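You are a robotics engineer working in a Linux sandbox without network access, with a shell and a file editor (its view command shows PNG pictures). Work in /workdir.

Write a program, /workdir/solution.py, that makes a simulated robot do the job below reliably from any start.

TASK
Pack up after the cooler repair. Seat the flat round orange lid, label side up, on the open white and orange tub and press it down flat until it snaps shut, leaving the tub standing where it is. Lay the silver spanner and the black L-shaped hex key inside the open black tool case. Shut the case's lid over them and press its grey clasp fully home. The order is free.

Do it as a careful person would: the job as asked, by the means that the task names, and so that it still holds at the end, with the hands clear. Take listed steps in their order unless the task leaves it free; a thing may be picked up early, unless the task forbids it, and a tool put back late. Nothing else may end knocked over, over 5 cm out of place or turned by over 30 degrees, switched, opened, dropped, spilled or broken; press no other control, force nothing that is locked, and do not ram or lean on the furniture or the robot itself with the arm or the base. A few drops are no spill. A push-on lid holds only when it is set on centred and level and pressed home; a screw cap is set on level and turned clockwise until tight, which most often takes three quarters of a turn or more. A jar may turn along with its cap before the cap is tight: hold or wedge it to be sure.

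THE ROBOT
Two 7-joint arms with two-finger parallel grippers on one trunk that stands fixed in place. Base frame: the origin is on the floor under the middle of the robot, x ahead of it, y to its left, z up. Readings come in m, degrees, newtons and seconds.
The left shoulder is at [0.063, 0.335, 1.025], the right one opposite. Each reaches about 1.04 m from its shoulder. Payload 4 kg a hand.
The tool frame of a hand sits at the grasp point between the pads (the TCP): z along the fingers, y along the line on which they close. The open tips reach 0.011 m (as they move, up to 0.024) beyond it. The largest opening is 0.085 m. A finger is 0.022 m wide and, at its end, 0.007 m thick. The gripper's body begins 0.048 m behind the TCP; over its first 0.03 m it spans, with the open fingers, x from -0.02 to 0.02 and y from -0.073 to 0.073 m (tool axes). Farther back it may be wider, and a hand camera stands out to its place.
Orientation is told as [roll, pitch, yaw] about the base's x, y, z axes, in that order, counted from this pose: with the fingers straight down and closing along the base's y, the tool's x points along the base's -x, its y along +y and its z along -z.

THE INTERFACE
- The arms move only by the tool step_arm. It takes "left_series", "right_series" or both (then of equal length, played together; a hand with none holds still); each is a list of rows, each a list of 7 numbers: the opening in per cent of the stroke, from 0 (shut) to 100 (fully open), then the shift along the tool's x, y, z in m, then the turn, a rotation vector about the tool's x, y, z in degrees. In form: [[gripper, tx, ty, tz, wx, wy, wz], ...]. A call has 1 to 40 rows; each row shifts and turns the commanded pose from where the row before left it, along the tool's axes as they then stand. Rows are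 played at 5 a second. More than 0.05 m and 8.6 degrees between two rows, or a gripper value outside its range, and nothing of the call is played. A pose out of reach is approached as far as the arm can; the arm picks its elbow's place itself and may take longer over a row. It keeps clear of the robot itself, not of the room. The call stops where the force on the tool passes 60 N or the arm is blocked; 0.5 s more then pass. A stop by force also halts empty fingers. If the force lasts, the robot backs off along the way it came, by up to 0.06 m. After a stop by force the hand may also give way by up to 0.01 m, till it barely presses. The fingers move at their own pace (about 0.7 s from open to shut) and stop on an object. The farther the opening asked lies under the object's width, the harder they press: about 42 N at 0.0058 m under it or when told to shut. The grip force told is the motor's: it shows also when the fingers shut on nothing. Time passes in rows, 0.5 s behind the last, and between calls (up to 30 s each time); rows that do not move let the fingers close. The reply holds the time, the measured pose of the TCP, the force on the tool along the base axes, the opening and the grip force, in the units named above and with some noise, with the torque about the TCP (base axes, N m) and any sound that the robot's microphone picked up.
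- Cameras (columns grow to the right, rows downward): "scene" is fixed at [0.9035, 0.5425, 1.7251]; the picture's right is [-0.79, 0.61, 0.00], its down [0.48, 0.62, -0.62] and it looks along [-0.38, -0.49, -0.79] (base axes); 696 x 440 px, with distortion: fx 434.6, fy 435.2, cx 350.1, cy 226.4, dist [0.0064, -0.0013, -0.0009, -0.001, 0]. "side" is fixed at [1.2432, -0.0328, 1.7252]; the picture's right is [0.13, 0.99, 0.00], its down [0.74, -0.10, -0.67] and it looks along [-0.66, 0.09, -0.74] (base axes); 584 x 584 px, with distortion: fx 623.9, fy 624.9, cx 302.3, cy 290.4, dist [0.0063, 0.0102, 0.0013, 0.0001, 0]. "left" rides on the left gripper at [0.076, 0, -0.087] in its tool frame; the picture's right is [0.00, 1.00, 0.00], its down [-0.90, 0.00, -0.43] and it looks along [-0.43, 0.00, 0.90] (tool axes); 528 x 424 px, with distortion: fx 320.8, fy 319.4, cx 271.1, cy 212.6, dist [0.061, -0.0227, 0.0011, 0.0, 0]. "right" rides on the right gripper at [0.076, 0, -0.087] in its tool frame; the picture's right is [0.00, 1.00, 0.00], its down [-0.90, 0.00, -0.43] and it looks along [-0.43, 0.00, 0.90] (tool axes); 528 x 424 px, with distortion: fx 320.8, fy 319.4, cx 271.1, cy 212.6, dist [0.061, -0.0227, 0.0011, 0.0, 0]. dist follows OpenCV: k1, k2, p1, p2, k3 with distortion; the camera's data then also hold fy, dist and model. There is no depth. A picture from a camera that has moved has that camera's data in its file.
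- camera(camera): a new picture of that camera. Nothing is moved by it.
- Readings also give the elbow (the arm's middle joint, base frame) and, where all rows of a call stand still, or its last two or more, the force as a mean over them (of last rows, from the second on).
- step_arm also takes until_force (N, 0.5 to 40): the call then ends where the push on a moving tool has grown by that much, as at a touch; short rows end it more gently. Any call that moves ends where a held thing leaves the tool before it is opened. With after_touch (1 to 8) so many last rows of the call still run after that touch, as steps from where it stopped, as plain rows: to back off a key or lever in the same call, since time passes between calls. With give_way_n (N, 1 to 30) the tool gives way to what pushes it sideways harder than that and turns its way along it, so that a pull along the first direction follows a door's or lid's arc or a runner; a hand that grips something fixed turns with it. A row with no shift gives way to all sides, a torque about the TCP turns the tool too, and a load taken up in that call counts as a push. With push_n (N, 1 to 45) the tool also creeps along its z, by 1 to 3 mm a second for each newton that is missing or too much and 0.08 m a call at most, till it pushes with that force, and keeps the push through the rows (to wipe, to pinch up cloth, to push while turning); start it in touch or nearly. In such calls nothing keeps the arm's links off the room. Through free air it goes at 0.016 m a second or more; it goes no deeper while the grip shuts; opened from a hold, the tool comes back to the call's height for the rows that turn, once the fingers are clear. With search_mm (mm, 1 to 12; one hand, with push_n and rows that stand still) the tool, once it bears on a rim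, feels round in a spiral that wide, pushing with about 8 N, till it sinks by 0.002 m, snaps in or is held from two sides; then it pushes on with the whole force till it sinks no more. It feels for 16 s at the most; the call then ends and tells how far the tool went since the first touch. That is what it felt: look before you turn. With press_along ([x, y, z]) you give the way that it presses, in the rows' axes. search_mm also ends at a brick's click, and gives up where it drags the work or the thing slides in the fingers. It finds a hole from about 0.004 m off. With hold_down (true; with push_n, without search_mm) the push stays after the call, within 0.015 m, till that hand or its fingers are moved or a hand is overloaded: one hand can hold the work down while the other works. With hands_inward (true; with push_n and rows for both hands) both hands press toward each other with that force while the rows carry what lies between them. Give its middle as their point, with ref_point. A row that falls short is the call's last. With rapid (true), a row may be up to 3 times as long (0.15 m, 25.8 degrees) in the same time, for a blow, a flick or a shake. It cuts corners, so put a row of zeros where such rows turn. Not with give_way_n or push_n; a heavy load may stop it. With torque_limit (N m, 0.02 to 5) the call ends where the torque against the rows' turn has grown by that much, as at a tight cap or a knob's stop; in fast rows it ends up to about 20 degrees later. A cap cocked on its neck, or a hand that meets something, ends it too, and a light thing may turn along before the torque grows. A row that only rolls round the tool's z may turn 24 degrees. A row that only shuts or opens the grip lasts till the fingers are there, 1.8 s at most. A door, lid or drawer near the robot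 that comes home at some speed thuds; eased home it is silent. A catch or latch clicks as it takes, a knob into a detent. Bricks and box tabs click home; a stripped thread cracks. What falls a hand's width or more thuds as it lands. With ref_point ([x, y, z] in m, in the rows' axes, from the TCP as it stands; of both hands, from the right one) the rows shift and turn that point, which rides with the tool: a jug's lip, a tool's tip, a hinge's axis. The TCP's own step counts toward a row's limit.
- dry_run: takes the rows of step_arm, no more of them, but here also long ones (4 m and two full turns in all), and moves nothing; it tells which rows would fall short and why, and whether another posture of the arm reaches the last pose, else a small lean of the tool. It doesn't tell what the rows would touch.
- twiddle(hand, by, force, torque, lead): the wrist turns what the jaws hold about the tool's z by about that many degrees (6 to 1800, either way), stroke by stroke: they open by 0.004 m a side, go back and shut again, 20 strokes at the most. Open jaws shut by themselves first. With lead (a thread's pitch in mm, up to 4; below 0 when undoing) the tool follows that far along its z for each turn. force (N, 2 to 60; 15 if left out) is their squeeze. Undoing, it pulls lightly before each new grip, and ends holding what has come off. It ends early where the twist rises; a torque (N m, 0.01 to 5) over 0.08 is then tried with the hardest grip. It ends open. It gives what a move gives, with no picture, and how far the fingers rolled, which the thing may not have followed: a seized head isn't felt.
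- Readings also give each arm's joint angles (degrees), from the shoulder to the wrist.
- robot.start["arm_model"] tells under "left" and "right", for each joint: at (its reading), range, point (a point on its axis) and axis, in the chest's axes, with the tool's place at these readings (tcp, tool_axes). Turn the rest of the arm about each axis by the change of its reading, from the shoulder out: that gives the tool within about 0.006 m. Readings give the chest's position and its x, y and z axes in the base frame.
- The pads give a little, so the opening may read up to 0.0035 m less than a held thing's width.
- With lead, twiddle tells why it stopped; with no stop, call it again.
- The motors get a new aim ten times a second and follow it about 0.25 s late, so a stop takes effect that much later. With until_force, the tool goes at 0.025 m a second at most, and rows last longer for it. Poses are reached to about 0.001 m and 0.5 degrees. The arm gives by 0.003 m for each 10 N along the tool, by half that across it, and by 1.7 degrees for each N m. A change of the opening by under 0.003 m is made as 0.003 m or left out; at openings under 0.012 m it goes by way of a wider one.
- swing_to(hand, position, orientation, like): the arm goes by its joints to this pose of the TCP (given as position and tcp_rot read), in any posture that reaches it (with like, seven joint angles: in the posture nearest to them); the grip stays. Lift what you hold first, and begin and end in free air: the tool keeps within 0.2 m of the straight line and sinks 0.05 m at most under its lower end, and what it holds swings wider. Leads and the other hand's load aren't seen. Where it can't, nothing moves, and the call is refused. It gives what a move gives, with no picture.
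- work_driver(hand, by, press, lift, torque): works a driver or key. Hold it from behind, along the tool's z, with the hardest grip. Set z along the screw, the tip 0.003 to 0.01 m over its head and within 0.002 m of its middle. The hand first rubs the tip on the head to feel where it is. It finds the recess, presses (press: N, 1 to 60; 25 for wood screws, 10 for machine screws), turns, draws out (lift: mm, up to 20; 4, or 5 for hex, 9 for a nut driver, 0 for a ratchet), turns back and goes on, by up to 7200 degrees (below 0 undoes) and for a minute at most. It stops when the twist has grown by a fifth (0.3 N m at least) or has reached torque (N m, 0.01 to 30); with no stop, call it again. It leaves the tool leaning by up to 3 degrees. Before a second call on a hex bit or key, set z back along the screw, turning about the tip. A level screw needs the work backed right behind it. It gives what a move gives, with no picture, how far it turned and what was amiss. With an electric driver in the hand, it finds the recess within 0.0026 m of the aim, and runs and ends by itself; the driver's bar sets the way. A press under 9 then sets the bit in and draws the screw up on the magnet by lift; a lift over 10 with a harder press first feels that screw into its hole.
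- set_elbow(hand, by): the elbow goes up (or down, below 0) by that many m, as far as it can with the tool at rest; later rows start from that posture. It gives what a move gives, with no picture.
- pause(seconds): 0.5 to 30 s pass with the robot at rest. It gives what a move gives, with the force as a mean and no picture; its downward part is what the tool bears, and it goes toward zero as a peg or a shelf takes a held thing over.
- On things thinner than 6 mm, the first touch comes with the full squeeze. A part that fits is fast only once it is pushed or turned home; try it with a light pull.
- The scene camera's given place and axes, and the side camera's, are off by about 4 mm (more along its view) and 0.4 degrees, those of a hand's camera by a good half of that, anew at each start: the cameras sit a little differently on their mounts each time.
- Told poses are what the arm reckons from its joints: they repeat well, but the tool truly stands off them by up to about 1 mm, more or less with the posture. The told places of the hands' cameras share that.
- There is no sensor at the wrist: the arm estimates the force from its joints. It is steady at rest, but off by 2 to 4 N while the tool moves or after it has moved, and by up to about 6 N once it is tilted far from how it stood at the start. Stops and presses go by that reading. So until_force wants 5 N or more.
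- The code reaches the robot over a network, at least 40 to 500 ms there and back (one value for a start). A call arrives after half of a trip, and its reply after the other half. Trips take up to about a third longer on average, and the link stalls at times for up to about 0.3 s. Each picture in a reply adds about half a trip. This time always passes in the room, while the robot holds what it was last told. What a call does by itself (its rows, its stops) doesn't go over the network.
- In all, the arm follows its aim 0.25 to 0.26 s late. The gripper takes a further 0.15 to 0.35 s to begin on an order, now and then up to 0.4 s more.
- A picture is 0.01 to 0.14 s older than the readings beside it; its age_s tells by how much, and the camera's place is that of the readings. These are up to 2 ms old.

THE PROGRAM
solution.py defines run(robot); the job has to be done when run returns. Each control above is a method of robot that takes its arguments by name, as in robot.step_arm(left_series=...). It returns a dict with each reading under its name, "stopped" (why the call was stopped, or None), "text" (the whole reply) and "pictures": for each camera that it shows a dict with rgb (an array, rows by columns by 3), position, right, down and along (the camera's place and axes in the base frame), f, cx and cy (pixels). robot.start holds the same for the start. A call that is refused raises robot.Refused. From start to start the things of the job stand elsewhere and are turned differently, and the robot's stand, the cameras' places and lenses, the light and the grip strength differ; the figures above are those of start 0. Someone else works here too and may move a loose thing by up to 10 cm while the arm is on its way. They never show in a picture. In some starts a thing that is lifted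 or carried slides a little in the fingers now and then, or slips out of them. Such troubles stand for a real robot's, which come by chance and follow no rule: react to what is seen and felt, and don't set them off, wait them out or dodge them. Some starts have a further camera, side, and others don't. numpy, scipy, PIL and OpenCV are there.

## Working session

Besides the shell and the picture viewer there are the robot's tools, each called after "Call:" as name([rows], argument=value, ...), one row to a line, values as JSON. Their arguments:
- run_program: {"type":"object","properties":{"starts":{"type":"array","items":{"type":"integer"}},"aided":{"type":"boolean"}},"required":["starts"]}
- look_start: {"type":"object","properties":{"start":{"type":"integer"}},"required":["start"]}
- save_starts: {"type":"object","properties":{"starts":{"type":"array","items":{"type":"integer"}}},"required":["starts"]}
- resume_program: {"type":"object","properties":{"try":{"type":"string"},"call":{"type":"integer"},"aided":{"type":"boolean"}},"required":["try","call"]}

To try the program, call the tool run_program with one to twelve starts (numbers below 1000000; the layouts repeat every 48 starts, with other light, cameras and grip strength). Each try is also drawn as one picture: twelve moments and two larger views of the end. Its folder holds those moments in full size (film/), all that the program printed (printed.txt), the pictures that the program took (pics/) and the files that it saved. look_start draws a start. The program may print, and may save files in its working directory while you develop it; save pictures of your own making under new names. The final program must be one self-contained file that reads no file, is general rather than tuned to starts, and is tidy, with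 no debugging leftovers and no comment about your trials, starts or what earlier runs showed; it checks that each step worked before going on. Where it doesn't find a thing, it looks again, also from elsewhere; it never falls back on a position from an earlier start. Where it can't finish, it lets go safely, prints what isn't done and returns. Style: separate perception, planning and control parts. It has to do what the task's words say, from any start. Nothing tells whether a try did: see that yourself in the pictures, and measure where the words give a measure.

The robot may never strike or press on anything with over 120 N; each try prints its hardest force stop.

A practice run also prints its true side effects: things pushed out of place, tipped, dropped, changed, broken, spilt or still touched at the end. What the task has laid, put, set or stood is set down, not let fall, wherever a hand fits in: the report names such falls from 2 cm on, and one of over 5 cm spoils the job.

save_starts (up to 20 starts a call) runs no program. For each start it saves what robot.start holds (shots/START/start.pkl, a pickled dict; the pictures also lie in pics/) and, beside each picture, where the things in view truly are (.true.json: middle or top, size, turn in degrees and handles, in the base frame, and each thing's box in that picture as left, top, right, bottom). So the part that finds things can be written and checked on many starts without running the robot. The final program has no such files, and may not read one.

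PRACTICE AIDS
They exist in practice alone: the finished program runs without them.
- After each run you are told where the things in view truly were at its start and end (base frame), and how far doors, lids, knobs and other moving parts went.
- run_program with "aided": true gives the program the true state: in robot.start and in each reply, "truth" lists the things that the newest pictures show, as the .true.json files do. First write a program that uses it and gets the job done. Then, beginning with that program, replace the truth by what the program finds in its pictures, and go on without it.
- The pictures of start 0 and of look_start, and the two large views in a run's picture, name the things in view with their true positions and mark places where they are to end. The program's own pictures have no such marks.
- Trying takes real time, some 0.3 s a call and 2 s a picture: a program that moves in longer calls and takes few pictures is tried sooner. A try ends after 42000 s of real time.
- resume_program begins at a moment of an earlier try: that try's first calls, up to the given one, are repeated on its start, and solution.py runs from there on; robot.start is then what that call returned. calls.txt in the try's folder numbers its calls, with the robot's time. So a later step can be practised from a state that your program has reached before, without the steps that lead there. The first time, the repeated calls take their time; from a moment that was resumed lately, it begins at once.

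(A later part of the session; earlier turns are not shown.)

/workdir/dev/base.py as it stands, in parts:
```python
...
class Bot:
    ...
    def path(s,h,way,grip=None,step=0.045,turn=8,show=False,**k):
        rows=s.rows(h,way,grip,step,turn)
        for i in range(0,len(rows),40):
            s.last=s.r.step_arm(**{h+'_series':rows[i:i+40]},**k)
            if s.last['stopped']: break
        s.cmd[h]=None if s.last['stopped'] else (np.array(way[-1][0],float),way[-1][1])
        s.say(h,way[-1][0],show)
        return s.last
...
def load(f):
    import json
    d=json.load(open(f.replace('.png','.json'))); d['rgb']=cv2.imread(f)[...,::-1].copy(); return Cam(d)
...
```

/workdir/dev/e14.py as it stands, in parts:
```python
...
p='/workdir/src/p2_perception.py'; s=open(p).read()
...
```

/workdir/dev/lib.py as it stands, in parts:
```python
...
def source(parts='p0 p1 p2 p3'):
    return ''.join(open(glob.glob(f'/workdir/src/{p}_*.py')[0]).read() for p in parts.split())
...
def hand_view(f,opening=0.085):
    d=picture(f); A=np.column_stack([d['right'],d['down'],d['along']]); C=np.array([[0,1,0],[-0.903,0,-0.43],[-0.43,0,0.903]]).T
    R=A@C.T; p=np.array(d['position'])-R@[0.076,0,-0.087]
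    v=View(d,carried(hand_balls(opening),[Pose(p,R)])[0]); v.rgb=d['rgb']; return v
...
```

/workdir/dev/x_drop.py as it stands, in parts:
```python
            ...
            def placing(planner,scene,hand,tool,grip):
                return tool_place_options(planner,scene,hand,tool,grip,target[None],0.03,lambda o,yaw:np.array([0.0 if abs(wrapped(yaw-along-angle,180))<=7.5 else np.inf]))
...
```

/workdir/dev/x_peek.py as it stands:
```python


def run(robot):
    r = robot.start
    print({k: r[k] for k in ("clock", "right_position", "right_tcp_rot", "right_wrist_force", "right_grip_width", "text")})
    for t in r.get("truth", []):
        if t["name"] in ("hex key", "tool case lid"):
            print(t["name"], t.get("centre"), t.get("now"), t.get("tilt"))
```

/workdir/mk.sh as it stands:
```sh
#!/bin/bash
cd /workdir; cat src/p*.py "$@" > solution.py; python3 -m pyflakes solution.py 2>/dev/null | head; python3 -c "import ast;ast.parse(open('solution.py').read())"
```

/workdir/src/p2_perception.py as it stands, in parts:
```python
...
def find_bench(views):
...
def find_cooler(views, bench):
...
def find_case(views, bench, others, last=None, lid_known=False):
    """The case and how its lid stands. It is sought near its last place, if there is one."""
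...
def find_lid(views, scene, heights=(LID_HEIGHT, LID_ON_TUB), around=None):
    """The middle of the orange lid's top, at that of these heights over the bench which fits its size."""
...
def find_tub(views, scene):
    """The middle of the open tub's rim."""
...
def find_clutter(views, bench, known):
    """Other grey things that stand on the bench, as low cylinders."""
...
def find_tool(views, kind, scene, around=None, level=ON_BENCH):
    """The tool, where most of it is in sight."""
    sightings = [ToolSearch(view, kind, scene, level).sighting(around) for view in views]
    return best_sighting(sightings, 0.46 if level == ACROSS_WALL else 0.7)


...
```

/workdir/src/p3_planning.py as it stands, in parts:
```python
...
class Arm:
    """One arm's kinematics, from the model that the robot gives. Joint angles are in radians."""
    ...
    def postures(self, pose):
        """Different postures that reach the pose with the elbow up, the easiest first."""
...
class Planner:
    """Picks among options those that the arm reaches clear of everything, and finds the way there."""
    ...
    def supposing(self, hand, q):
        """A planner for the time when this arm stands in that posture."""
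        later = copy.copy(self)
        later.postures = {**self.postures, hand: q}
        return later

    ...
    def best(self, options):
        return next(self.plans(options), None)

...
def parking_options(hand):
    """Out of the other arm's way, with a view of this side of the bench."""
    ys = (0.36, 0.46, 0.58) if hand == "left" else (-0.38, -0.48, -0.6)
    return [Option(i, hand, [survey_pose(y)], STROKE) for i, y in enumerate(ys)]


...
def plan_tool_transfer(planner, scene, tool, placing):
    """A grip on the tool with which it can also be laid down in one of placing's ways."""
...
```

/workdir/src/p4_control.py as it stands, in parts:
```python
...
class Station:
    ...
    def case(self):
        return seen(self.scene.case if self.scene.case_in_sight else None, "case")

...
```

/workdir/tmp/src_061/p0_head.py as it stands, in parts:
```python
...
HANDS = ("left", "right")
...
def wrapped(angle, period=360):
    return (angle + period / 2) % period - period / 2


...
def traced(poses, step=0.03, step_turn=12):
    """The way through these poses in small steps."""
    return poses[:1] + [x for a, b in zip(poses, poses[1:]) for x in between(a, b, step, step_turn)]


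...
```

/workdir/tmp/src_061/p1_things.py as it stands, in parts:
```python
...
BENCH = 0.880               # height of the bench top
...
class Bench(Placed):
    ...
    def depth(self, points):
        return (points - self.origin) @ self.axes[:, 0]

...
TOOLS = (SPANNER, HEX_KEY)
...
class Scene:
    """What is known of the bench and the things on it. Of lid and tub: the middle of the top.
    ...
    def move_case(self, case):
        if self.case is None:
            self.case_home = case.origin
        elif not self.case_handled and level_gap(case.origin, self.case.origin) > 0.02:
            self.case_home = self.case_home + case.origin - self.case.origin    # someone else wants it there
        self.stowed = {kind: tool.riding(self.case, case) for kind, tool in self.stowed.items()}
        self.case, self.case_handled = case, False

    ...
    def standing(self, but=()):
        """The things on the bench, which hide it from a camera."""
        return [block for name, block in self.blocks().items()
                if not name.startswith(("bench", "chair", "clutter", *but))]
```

```bash
cd /workdir && ./mk.sh dev/x_peek.py && sed -i 's/, "right_grip_width", "text")/, "right_grip_width")/; s/("hex key", "tool case lid")/("hex key", "spanner")/' dev/x_peek.py && ./mk.sh dev/x_peek.py; sed -n 1,175p runs/065_start234/calls.txt | awk '{printf "%s:%d:%s ", $1,$2,substr($4,1,2)}'; echo; tail -1 runs/065_start234/calls.txt; tail -1 runs/054_start59/calls.txt; grep "held thi" runs/054_start59/trace.txt | grep -v SETB | cut -c1-260
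```

```text
1:0:dr 2:8:sw 3:8:dr 4:15:sw 5:15:ca 6:15:ca 7:15:dr 8:15:dr 9:19:st 10:19:ca 11:19:dr 12:19:dr 13:23:st 14:31:ca 15:31:ca 16:36:dr 17:36:dr 18:38:st 19:38:ca 20:41:st 21:42:st 22:44:st 23:45:st 24:46:st 25:48:st 26:48:ca 27:48:ca 28:49:dr 29:52:st 30:52:dr 31:52:dr 32:54:st 33:57:st 34:57:ca 35:57:ca 36:61:ca 37:61:ca 38:66:dr 39:66:dr 40:69:st 41:69:ca 42:71:st 43:73:st 44:75:st 45:76:st 46:77:st 47:79:st 48:81:st 49:82:st 50:82:dr 51:82:dr 52:84:st 53:87:st 54:87:ca 55:87:ca 56:91:ca 57:91:ca 58:100:dr 59:100:dr 60:103:st 61:103:ca 62:105:st 63:107:st 64:109:st 65:110:st 66:112:st 67:114:st 68:115:st 69:116:st 70:116:dr 71:117:dr 72:118:st 73:121:st 74:121:ca 75:122:ca 76:124:ca 77:124:ca 78:129:dr 79:129:dr 80:132:st 81:132:ca 82:135:st 83:136:st 84:138:st 85:139:st 86:141:st 87:142:st 88:144:st 89:145:st 90:145:dr 91:145:dr 92:147:st 93:150:st 94:150:ca 95:150:ca 96:154:ca 97:154:ca 98:161:dr 99:161:dr 100:164:st 101:164:ca 102:167:st 103:168:st 104:170:st 105:171:st 106:173:st 107:175:st 108:175:ca 109:175:ca 110:176:dr 111:181:st 112:181:ca 113:181:ca 114:182:st 115:184:st 116:186:st 117:188:st 118:190:st 119:190:ca 120:190:ca 121:190:ca 122:192:sw 123:195:sw 124:196:ca 125:196:ca 126:199:ca 127:199:ca 128:205:dr 129:205:dr 130:208:st 131:208:ca 132:210:st 133:212:st 134:214:st 135:215:st 136:217:st 137:219:st 138:219:ca 139:219:ca 140:220:dr 141:222:st 142:222:dr 143:222:dr 144:224:st 145:228:st 146:228:ca 147:228:ca 148:231:ca 149:231:ca 150:235:dr 151:235:dr 152:240:st 153:240:ca 154:243:st 155:244:st 156:246:st 157:247:st 158:249:st 159:251:st 160:251:ca 161:251:ca 162:252:dr 163:258:st 164:258:ca 165:258:ca 166:259:st 167:261:st 168:263:st 169:265:st 170:267:st 171:267:ca 172:267:ca 173:267:ca 174:271:sw 175:280:sw 
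313 515.6 s step_arm
295 528.7 s step_arm
20 50 move<carry_tool<transfer_tool r [0.5964, -0.4085, 1.0792] F [0.5, 0.9, 0.3] w 0.0 stopped in row 7 (right hand): the held thing left the tool; the comma ['heard: thud']  | spanner [[0.596 -0.407 0.883] 64.0 1]
37 80 move<carry_tool<transfer_tool r [0.5956, -0.4087, 1.1186] F [0.7, 0.0, -0.7] w 0.0 stopped in row 8 (right hand): the held thing left the tool; the comma ['heard: thud']  | spanner [[0.579 -0.398 0.883] 59.0 179]
80 165 move<pick_tool<transfer_tool r [0.4641, -0.4558, 0.954] F [0.0, -0.9, 0.8] w 0.0 stopped in row 7 (right hand): the held thing left the tool; the comma   | hex key [[0.48 -0.478 0.882] -159.0 0]
99 208 move<carry_tool<transfer_tool r [0.485, -0.2766, 0.9536] F [-0.2, 0.5, 0.7] w 0.0 stopped in row 8 (right hand): the held thing left the tool; the comma   | hex key [[0.479 -0.259 0.882] 166.0 180]
```

Call:
resume_program(try="065_start234", call=33, aided=true)

```text
start 234: the program ran to its end; ended at 57 s after 0 calls; force stops 0; side effects: none; picture: runs/071_start234/film.png
truly, at the start (base frame, m): hand cleaner tub middle [0.827, 0.19, 0.925], turned 101.0 degrees; spanner middle [0.576, -0.351, 0.883], turned -4.0 degrees; tool case top [0.675, -0.053, 0.884], turned 102.0 degrees; hex key middle [0.637, -0.617, 0.882], turned -128.0 degrees; tool case lid middle [0.697, -0.157, 1.01], turned to 92.1 degrees (shut 0.0, open 105.0); tool case clasp middle [0.65, 0.062, 0.889], turned to 75.0 degrees (shut 0.0, open 75.0)
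truly, at the end (base frame, m): hand cleaner tub middle [0.827, 0.19, 0.925], turned 101.0 degrees; spanner middle [0.668, -0.281, 0.883], turned 10.0 degrees; tool case top [0.675, -0.053, 0.884], turned 102.0 degrees; hex key middle [0.637, -0.617, 0.882], turned -128.0 degrees; tool case lid middle [0.697, -0.157, 1.01], turned to 92.1 degrees (shut 0.0, open 105.0); tool case clasp middle [0.65, 0.062, 0.889], turned to 75.0 degrees (shut 0.0, open 75.0)
truly, parts that move: tool case lid turns from 0 (shut) to 105 (open) degrees: 92.1 at the start, 92.1 to 92.1 on the way, 92.1 at the end; tool case clasp turns from 0 (shut) to 75 (open) degrees: 75 at the start, 75 to 75 on the way, 75 at the end; cooler latch turns from 0 (shut) to 90 (open) degrees: -0 at the start, -0 to -0 on the way, -0 at the end; plain end carrying handle turns from 0 (shut) to 168 (open) degrees: -0 at the start, -0 to -0 on the way, -0 at the end
{'clock': 57.1, 'right_position': [0.44, -0.3804, 1.3495], 'right_tcp_rot': [0.2, 43.0, 179.9], 'right_wrist_force': [0.5, -1.1, -0.5], 'right_grip_width': 0.0853}
spanner [0.668, -0.281, 0.883] None 1
hex key [0.637, -0.617, 0.882] None 0
```

Call:
resume_program(try="054_start59", call=295, aided=true)

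```text
refused: try: one of 065_start238, 065_start233, 065_start231, 065_start236, 065_start234, 065_start237, 066_start237, 067_start237, 068_start237, 069_start237, 070_start237, 071_start234
```

```bash
cd /workdir && ./mk.sh dev/x_peek.py && grep "^337 \|^338 " runs/068_start237/trace.txt | cut -c190-420
```

```text
y [[0.504 -0.435 0.892] 102.0 149] | ging loop [[0.833 -0.563 0.883]]
```

Call:
resume_program(try="065_start237", call=62, aided=true)

```text
start 237: the program ran to its end; ended at 134 s after 0 calls; force stops 0; side effects: none; picture: runs/072_start237/film.png
truly, at the start (base frame, m): hand cleaner tub middle [0.63, 0.265, 0.925], turned -63.0 degrees; spanner middle [0.597, -0.384, 0.883], turned -108.0 degrees; tool case top [0.499, -0.054, 0.884], turned 93.0 degrees; hex key middle [0.605, -0.513, 0.882], turned 36.0 degrees; tool case lid middle [0.505, -0.16, 1.01], turned to 92.1 degrees (shut 0.0, open 105.0); tool case clasp middle [0.493, 0.063, 0.889], turned to 75.0 degrees (shut 0.0, open 75.0); lid middle [0.47, 0.27, 0.885], turned -90.0 degrees; tool case middle [0.517, -0.05, 0.893], turned 93.0 degrees
truly, at the end (base frame, m): hand cleaner tub middle [0.63, 0.265, 0.925], turned -63.0 degrees; spanner middle [0.515, -0.051, 0.887], turned -138.0 degrees; tool case top [0.499, -0.054, 0.884], turned 93.0 degrees; hex key middle [0.558, -0.291, 0.882], turned 40.0 degrees; tool case lid middle [0.505, -0.161, 1.01], turned to 92.2 degrees (shut 0.0, open 105.0); tool case clasp middle [0.493, 0.063, 0.889], turned to 75.0 degrees (shut 0.0, open 75.0)
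truly, parts that move: tool case lid turns from 0 (shut) to 105 (open) degrees: 92.1 at the start, 92.1 to 92.2 on the way, 92.2 at the end; tool case clasp turns from 0 (shut) to 75 (open) degrees: 75 at the start, 75 to 75 on the way, 75 at the end; cooler latch turns from 0 (shut) to 90 (open) degrees: -0 at the start, -0 to -0 on the way, -0 at the end; cooler lid turns from 0 (shut) to 100 (open) degrees: -0 at the start, -0 to -0 on the way, -0 at the end; plain end carrying handle turns from 0 (shut) to 168 (open) degrees: -0 at the start, -0 to -0 on the way, -0 at the end
{'clock': 134.2, 'right_position': [0.4395, -0.3804, 1.3498], 'right_tcp_rot': [-0.2, 42.8, 179.9], 'right_wrist_force': [0.5, 0.7, -1.3], 'right_grip_width': 0.0848}
spanner [0.515, -0.051, 0.887] None 1
hex key [0.558, -0.291, 0.882] None 0
```

Call:
resume_program(try="065_start234", call=145, aided=true)

```text
start 234: the program ran to its end; ended at 230 s after 0 calls; force stops 0; side effects: none; picture: runs/073_start234/film.png
truly, at the start (base frame, m): hand cleaner tub middle [0.827, 0.19, 0.925], turned 101.0 degrees; spanner middle [0.576, -0.351, 0.883], turned -4.0 degrees; tool case top [0.675, -0.053, 0.884], turned 102.0 degrees; hex key middle [0.637, -0.617, 0.882], turned -128.0 degrees; tool case lid middle [0.697, -0.157, 1.01], turned to 92.1 degrees (shut 0.0, open 105.0); tool case clasp middle [0.65, 0.062, 0.889], turned to 75.0 degrees (shut 0.0, open 75.0)
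truly, at the end (base frame, m): hand cleaner tub middle [0.827, 0.19, 0.925], turned 101.0 degrees; spanner middle [0.645, -0.055, 0.887], turned 28.0 degrees; tool case top [0.675, -0.053, 0.884], turned 102.0 degrees; hex key middle [0.67, -0.43, 0.882], turned -139.0 degrees; tool case lid middle [0.702, -0.179, 1.006], turned to 105.0 degrees (shut 0.0, open 105.0); tool case clasp middle [0.65, 0.062, 0.889], turned to 75.0 degrees (shut 0.0, open 75.0)
truly, parts that move: tool case lid turns from 0 (shut) to 105 (open) degrees: 92.1 at the start, 92.1 to 105 on the way, 105 at the end; tool case clasp turns from 0 (shut) to 75 (open) degrees: 75 at the start, 75 to 75 on the way, 75 at the end; cooler latch turns from 0 (shut) to 90 (open) degrees: -0 at the start, -0 to -0 on the way, -0 at the end; plain end carrying handle turns from 0 (shut) to 168 (open) degrees: -0 at the start, -0 to -0 on the way, -0 at the end; cooler lid turns from 0 (shut) to 100 (open) degrees: -0 at the start, -0 to -0 on the way, -0 at the end
{'clock': 229.9, 'right_position': [0.4476, -0.3206, 1.35], 'right_tcp_rot': [0.4, 43.1, 178.3], 'right_wrist_force': [0.9, 0.7, -0.4], 'right_grip_width': 0.0853}
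spanner [0.645, -0.055, 0.887] None 1
hex key [0.67, -0.43, 0.882] None 0
```

```bash
cd /workdir && awk '$2>1128 && $2<1200 {printf "%s:%d:%s ", $1,$2,substr($4,1,2)}' runs/068_start237/calls.txt
```

```text
668:1128:st 669:1129:st 670:1131:st 671:1133:st 672:1137:dr 673:1141:st 674:1142:dr 675:1142:dr 676:1144:st 677:1146:st 678:1146:ca 679:1147:ca 680:1162:dr 681:1162:dr 682:1165:st 683:1165:ca 684:1168:st 685:1169:st 686:1171:st 687:1172:st 688:1174:st 689:1177:st 690:1178:dr 691:1183:st 692:1185:st 693:1187:st 694:1189:st 695:1191:st 696:1193:st 697:1193:ca 698:1196:sw 699:1198:sw 
```

Call:
resume_program(try="068_start237", call=671, aided=true)

```text
start 237: the program ran to its end; ended at 1129 s after 0 calls; force stops 0; side effects: case key is still touched; case key was dropped, not set down; hex key was let fall 4 cm into its place; picture: runs/074_start237/film.png
truly, at the start (base frame, m): hand cleaner tub middle [0.63, 0.265, 0.925], turned -63.0 degrees; spanner middle [0.597, -0.384, 0.883], turned -108.0 degrees; tool case top [0.499, -0.054, 0.884], turned 93.0 degrees; hex key middle [0.605, -0.513, 0.882], turned 36.0 degrees; tool case lid middle [0.505, -0.16, 1.01], turned to 92.1 degrees (shut 0.0, open 105.0); tool case clasp middle [0.493, 0.063, 0.889], turned to 75.0 degrees (shut 0.0, open 75.0); lid middle [0.47, 0.27, 0.885], turned -90.0 degrees; tool case middle [0.517, -0.05, 0.893], turned 93.0 degrees
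truly, at the end (base frame, m): hand cleaner tub middle [0.63, 0.265, 0.925], turned -63.0 degrees; spanner middle [0.516, -0.035, 0.887], turned -153.0 degrees; tool case top [0.505, -0.061, 0.884], turned 90.0 degrees; hex key middle [0.654, -0.122, 0.937], turned -147.0 degrees; tool case lid middle [0.505, -0.19, 1.006], turned to 105.0 degrees (shut 0.0, open 105.0); tool case clasp middle [0.504, 0.056, 0.889], turned to 75.0 degrees (shut 0.0, open 75.0); tool case middle [0.523, -0.058, 0.893], turned 90.0 degrees; plain end carrying handle middle [0.901, -0.047, 0.942], turned to -0.0 degrees (shut 0.0, open 168.0); cooler latch middle [0.804, -0.388, 0.944], turned to -0.0 degrees (shut 0.0, open 90.0); lid middle [0.63, 0.265, 0.968], turned -85.0 degrees; cooler lid middle [0.983, -0.335, 0.895], turned to -0.0 degrees (shut 0.0, open 100.0); steel-belted cooler middle [0.981, -0.336, 1.052], turned -74.0 degrees
truly, parts that move: tool case lid turns from 0 (shut) to 105 (open) degrees: 92.1 at the start, 92.1 to 105 on the way, 105 at the end; tool case clasp turns from 0 (shut) to 75 (open) degrees: 75 at the start, 75 to 75 on the way, 75 at the end; plain end carrying handle turns from 0 (shut) to 168 (open) degrees: -0 at the start, -0 to -0 on the way, -0 at the end; cooler latch turns from 0 (shut) to 90 (open) degrees: -0 at the start, -0 to -0 on the way, -0 at the end; cooler lid turns from 0 (shut) to 100 (open) degrees: -0 at the start, -0 to -0 on the way, -0 at the end
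{'clock': 1128.9, 'right_position': [0.6914, -0.1053, 0.958], 'right_tcp_rot': [12.8, 21.6, -140.2], 'right_wrist_force': [0.7, -0.4, -0.4], 'right_grip_width': 0.0053}
spanner [0.516, -0.035, 0.887] None 1
hex key [0.654, -0.122, 0.937] None 134
```

```bash
cd /workdir && ./mk.sh && cat > dev/scenes48.py <<'EOF'
exec(open('/workdir/dev/lib.py').read())
warnings.simplefilter('ignore')
exec(source('p4').split('class Body')[0])
def plain(x):
    if isinstance(x,(Placed,Block,Scene)): return ('obj',type(x).__name__,plain(vars(x)))
    if isinstance(x,ToolKind): return ('kind',x.name)
    if isinstance(x,dict): return ('dict',[(plain(k),plain(v)) for k,v in x.items()])
    if isinstance(x,list): return [plain(v) for v in x]
    return x
def unplain(x):
    if isinstance(x,tuple) and x and isinstance(x[0],str):
        if x[0]=='obj':
            o=object.__new__(globals()[x[1]]); vars(o).update(unplain(x[2])); return o
        if x[0]=='kind': return {k.name:k for k in TOOLS}[x[1]]
        if x[0]=='dict': return {unplain(k):unplain(v) for k,v in x[1]}
    if isinstance(x,list): return [unplain(v) for v in x]
    return x
def scene48(n):
    f=f'/workdir/tmp/scene48_{n}.pkl'
    if os.path.exists(f): return unplain(pickle.load(open(f,'rb')))
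    d=glob.glob(f'/workdir/runs/06[2-5]_start{192+n}')[0]
    fs=[f for f in sorted(glob.glob(d+'/pics/*t.png')) if not os.path.basename(f).startswith('000')][:3]
    V=[hand_view(f) for f in fs]; sc=Scene(); sc.bench=find_bench(V); sc.cooler=find_cooler(V,sc.bench)
    sc.move_case(find_case(V,sc.bench,sc.standing())); sc.lid=find_lid(V,sc); sc.tub=find_tub(V,sc)
    sc.tools={k:t for k in TOOLS for t in [find_tool(V,k,sc)] if t}; sc.clutter=find_clutter(V,sc.bench,sc.standing())
    pickle.dump(plain(sc),open(f,'wb')); return sc
st=pickle.load(open('/workdir/shots/3/start.pkl','rb')); arms={h:Arm(st,h) for h in HANDS}
Q={h:arms[h].postures(parking_options(h)[0].poses[0])[0] for h in HANDS}
def placing_of(pl,sc,tool,plan,placing=stowing_options):
    later=pl.supposing(plan.hand,plan.postures[-1]); return later.best(placing(later,sc,plan.hand,tool,plan.poses[1]))
EOF
cat > dev/t_high.py <<'EOF'
exec(open('/workdir/dev/scenes48.py').read())
for n in range(int(sys.argv[1]),48,2):
    sc=scene48(n); pl=Planner(arms,sc,Q); o=f'{n} case {sc.case.origin[:2].round(2)} {wrapped(sc.case.yaw):.0f} depth {sc.bench.depth(sc.case.origin):.2f}'
    for k in TOOLS:
        tool=sc.tools.get(k); p=tool and plan_tool_transfer(pl,sc,tool,stowing_options)
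        if p:
            w=placing_of(pl,sc,tool,p); P=np.array([q.p for q in traced(w.poses[:-3])]); high=P[:,2].max()-BENCH>0.12
            o+=f' | {p.hand[0]} {w.cost:.1f} {"HIGH" if high else "low"} edge {sc.bench.depth(P).min():.2f}'; sc.stowed[k]=w.laid
        else: o+=' | none'
        sc.tools.pop(k,None)
    print(o,flush=True)
EOF
(timeout 560 python3 dev/t_high.py 0 > tmp/h0.txt 2>&1 & timeout 560 python3 dev/t_high.py 1 > tmp/h1.txt 2>&1; wait); cat tmp/h0.txt tmp/h1.txt | sort -n
```

```text
0 case [0.65 0.1 ] -75 depth 0.17 | r 1.1 low edge 0.18 | r 1.6 low edge 0.09
1 case [0.83 0.07] -112 depth 0.35 | r 2.3 low edge 0.17 | l 2.1 low edge 0.10
2 case [ 0.58 -0.1 ] -9 depth 0.10 | r 1.9 low edge 0.14 | r 2.6 low edge 0.07
3 case [0.59 0.04] 80 depth 0.11 | r 2.9 HIGH edge 0.13 | r 5.5 HIGH edge 0.15
4 case [0.55 0.04] -23 depth 0.11 | r 1.3 low edge 0.13 | r 2.1 low edge 0.13
5 case [ 0.63 -0.09] 96 depth 0.19 | r 2.2 HIGH edge 0.19 | r 2.6 HIGH edge 0.16
6 case [0.75 0.  ] 92 depth 0.32 | r 1.6 low edge 0.07 | r 1.9 low edge 0.10
7 case [0.67 0.  ] 153 depth 0.24 | none | r 1.6 low edge 0.18
8 case [0.73 0.1 ] 2 depth 0.30 | r 2.6 low edge 0.03 | l 3.4 low edge 0.09
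9 case [0.53 0.03] -148 depth 0.15 | r 1.2 low edge 0.15 | r 1.8 low edge 0.07
10 case [0.73 0.02] -2 depth 0.30 | r 1.4 low edge 0.18 | r 2.0 low edge 0.16
11 case [0.51 0.04] 70 depth 0.14 | r 2.9 HIGH edge 0.16 | r 4.9 HIGH edge 0.08
12 case [0.55 0.01] 89 depth 0.12 | r 2.9 HIGH edge 0.13 | none
13 case [0.69 0.01] 122 depth 0.26 | r 1.4 low edge 0.10 | r 1.7 low edge 0.06
14 case [ 0.62 -0.07] -66 depth 0.24 | r 1.2 low edge 0.21 | r 1.9 low edge 0.07
15 case [0.8  0.11] -37 depth 0.37 | r 1.6 low edge 0.24 | r 3.6 low edge 0.08
16 case [0.79 0.05] -93 depth 0.36 | r 1.5 low edge 0.22 | r 2.1 low edge 0.27
17 case [0.54 0.08] 14 depth 0.11 | r 1.5 low edge 0.11 | r 2.3 low edge 0.05
18 case [ 0.67 -0.17] -169 depth 0.23 | r 1.4 low edge 0.24 | r 1.6 low edge 0.12
19 case [0.56 0.05] 141 depth 0.12 | r 2.5 HIGH edge 0.13 | none
20 case [ 0.56 -0.04] -19 depth 0.13 | r 1.1 low edge 0.17 | r 1.8 low edge 0.13
21 case [ 0.62 -0.13] -178 depth 0.13 | none | r 1.4 low edge 0.06
22 case [ 0.66 -0.08] 73 depth 0.23 | r 2.1 HIGH edge 0.21 | r 2.2 HIGH edge 0.17
23 case [0.67 0.06] -124 depth 0.29 | r 1.5 low edge 0.19 | r 2.0 low edge 0.25
24 case [ 0.63 -0.04] 152 depth 0.15 | none | r 1.3 low edge 0.09
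25 case [0.77 0.08] 74 depth 0.34 | r 2.5 low edge 0.05 | r 2.4 low edge 0.09
26 case [ 0.65 -0.11] -90 depth 0.17 | r 1.3 low edge 0.19 | r 2.0 low edge 0.09
27 case [0.52 0.04] -86 depth 0.14 | r 1.3 low edge 0.16 | r 2.1 low edge 0.09
28 case [ 0.54 -0.1 ] 6 depth 0.11 | r 1.3 low edge 0.16 | r 1.6 low edge 0.10
29 case [0.51 0.08] -51 depth 0.23 | r 1.5 low edge 0.21 | l 1.1 low edge 0.15
30 case [ 0.64 -0.02] -3 depth 0.21 | r 1.6 low edge 0.15 | r 1.8 low edge 0.26
31 case [ 0.56 -0.04] -87 depth 0.13 | r 1.2 low edge 0.15 | r 2.2 low edge 0.10
32 case [0.77 0.1 ] -3 depth 0.34 | l 3.5 HIGH edge 0.05 | l 5.3 HIGH edge 0.16
33 case [ 0.65 -0.05] -87 depth 0.17 | r 1.2 low edge 0.17 | r 2.1 low edge 0.14
34 case [ 0.58 -0.1 ] 15 depth 0.15 | none | r 1.2 low edge 0.16
35 case [0.71 0.04] -113 depth 0.28 | r 1.6 low edge 0.10 | r 2.1 low edge 0.11
36 case [0.7  0.09] 96 depth 0.27 | r 2.1 low edge 0.05 | none
37 case [0.64 0.08] -0 depth 0.21 | r 1.4 low edge 0.23 | r 1.9 low edge 0.17
38 case [0.73 0.1 ] 179 depth 0.30 | r 2.0 low edge 0.22 | l 1.7 low edge 0.08
39 case [0.71 0.06] -69 depth 0.23 | r 1.0 low edge 0.18 | r 1.3 low edge 0.19
40 case [0.53 0.04] 110 depth 0.15 | r 2.9 HIGH edge 0.16 | r 3.4 HIGH edge 0.12
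41 case [ 0.61 -0.1 ] -93 depth 0.18 | r 1.0 low edge 0.19 | r 2.0 low edge 0.11
42 case [ 0.68 -0.05] 103 depth 0.20 | r 2.1 HIGH edge 0.10 | r 2.8 HIGH edge 0.14
43 case [0.54 0.  ] -77 depth 0.16 | r 1.2 low edge 0.16 | r 2.0 low edge 0.17
44 case [0.67 0.02] -29 depth 0.24 | r 1.5 low edge 0.03 | r 2.7 low edge 0.05
45 case [ 0.5  -0.05] 93 depth 0.12 | r 2.7 HIGH edge 0.13 | r 4.7 HIGH edge 0.09
46 case [0.61 0.11] 104 depth 0.33 | r 1.6 low edge 0.09 | l 1.9 low edge 0.09
47 case [0.69 0.09] -140 depth 0.26 | r 1.6 low edge 0.24 | l 1.4 low edge 0.10
```

```bash
cd /workdir && ./mk.sh dev/x_peek.py
```

```text
(no output)
```

Call:
resume_program(try="068_start237", call=677, aided=true)

```text
start 237: the program ran to its end; ended at 1144 s after 0 calls; force stops 0; side effects: case key was dropped, not set down; hex key was let fall 5 cm into its place; picture: runs/075_start237/film.png
truly, at the start (base frame, m): hand cleaner tub middle [0.63, 0.265, 0.925], turned -63.0 degrees; spanner middle [0.597, -0.384, 0.883], turned -108.0 degrees; tool case top [0.499, -0.054, 0.884], turned 93.0 degrees; hex key middle [0.605, -0.513, 0.882], turned 36.0 degrees; tool case lid middle [0.505, -0.16, 1.01], turned to 92.1 degrees (shut 0.0, open 105.0); tool case clasp middle [0.493, 0.063, 0.889], turned to 75.0 degrees (shut 0.0, open 75.0); lid middle [0.47, 0.27, 0.885], turned -90.0 degrees; tool case middle [0.517, -0.05, 0.893], turned 93.0 degrees
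truly, at the end (base frame, m): hand cleaner tub middle [0.63, 0.265, 0.925], turned -63.0 degrees; spanner middle [0.516, -0.035, 0.887], turned -153.0 degrees; tool case top [0.505, -0.061, 0.884], turned 90.0 degrees; hex key middle [0.542, -0.305, 0.882], turned 172.0 degrees; tool case lid middle [0.505, -0.19, 1.006], turned to 105.0 degrees (shut 0.0, open 105.0); tool case clasp middle [0.504, 0.056, 0.889], turned to 75.0 degrees (shut 0.0, open 75.0); tool case middle [0.523, -0.058, 0.893], turned 90.0 degrees; lid middle [0.63, 0.265, 0.968], turned -85.0 degrees; cooler latch middle [0.804, -0.388, 0.944], turned to -0.0 degrees (shut 0.0, open 90.0)
truly, parts that move: tool case lid turns from 0 (shut) to 105 (open) degrees: 92.1 at the start, 92.1 to 105 on the way, 105 at the end; tool case clasp turns from 0 (shut) to 75 (open) degrees: 75 at the start, 75 to 75 on the way, 75 at the end; plain end carrying handle turns from 0 (shut) to 168 (open) degrees: -0 at the start, -0 to -0 on the way, -0 at the end; cooler latch turns from 0 (shut) to 90 (open) degrees: -0 at the start, -0 to -0 on the way, -0 at the end; cooler lid turns from 0 (shut) to 100 (open) degrees: -0 at the start, -0 to -0 on the way, -0 at the end
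{'clock': 1144.1, 'right_position': [0.4335, -0.3604, 1.1877], 'right_tcp_rot': [0.3, 42.9, 172.6], 'right_wrist_force': [-1.3, 1.6, -1.0], 'right_grip_width': 0.0853}
spanner [0.516, -0.035, 0.887] None 1
hex key [0.542, -0.305, 0.882] None 180
```

```bash
cd /workdir && ./mk.sh
```

```text
(no output)
```

```bash
cd /workdir && grep -n "case_home\|fall_risk\|carrying_ways\|DRAG_OPENING" src/*.py | cut -c1-150; sed -n '/^def traced/,/^class/p;/^def tool_axes/,/^def /p;/^def leaning/,/^def /p' src/p0_head.py | head -50; sed -n 1,22p src/p0_head.py
```

```text
src/p1_things.py:231:        self.case_home = None       # where the case is to be left
src/p1_things.py:243:            self.case_home = case.origin
src/p1_things.py:245:            self.case_home = self.case_home + case.origin - self.case.origin    # someone else wants it there
src/p3_planning.py:471:def carrying_ways(case, a, b):
src/p3_planning.py:489:def fall_risk(bench, corners):
src/p3_planning.py:525:                for corners in carrying_ways(scene.case, start, over):
src/p3_planning.py:527:                    yield Option(costs[i] + fall_risk(scene.bench, np.array([now.p, *corners])), hand,
src/p3_planning.py:753:DRAG_OPENING = 0.06
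src/p3_planning.py:761:        down = tip_on(top, tool_axes(leaning(lean, outward), heading(outward)), DRAG_OPENING)
src/p3_planning.py:765:                      backed_off(there, 0.11)], DRAG_OPENING, ("case", *Case.LIDS))
src/p4_control.py:632:    shift = station.scene.case_home - station.case().origin
def tool_axes(z, x):
    """Axes with the fingers along z and the camera's side as near to x as can be."""
    z = unit(z)
    x = unit(x - z * (x @ z))
    return np.column_stack([x, np.cross(z, x), z])


def leaning(lean, yaw):
def leaning(lean, yaw):
    """The fingers' direction, tipped from straight down toward this yaw."""
    return sin(lean) * heading(yaw) - cos(lean) * UP


def shifted(pose, by):
def traced(poses, step=0.03, step_turn=12):
    """The way through these poses in small steps."""
    return poses[:1] + [x for a, b in zip(poses, poses[1:]) for x in between(a, b, step, step_turn)]


class Block:
"""Pack up after the cooler repair.

The spanner and the hex key are laid in the tool case, the case is eased shut and
its clasp pressed home, and the orange lid is seated on the tub and snapped on.

Parts: geometry, the things' shapes, perception, planning, control, the job.
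Lengths are in metres in the base frame, angles in degrees unless they are joints'.
"""
import contextlib
import copy
import heapq
import itertools
import re
from collections import defaultdict, namedtuple

import cv2
import numpy as np
from scipy import ndimage
from scipy.spatial.distance import cdist
from scipy.spatial.transform import Rotation

# ================================================================ geometry
```

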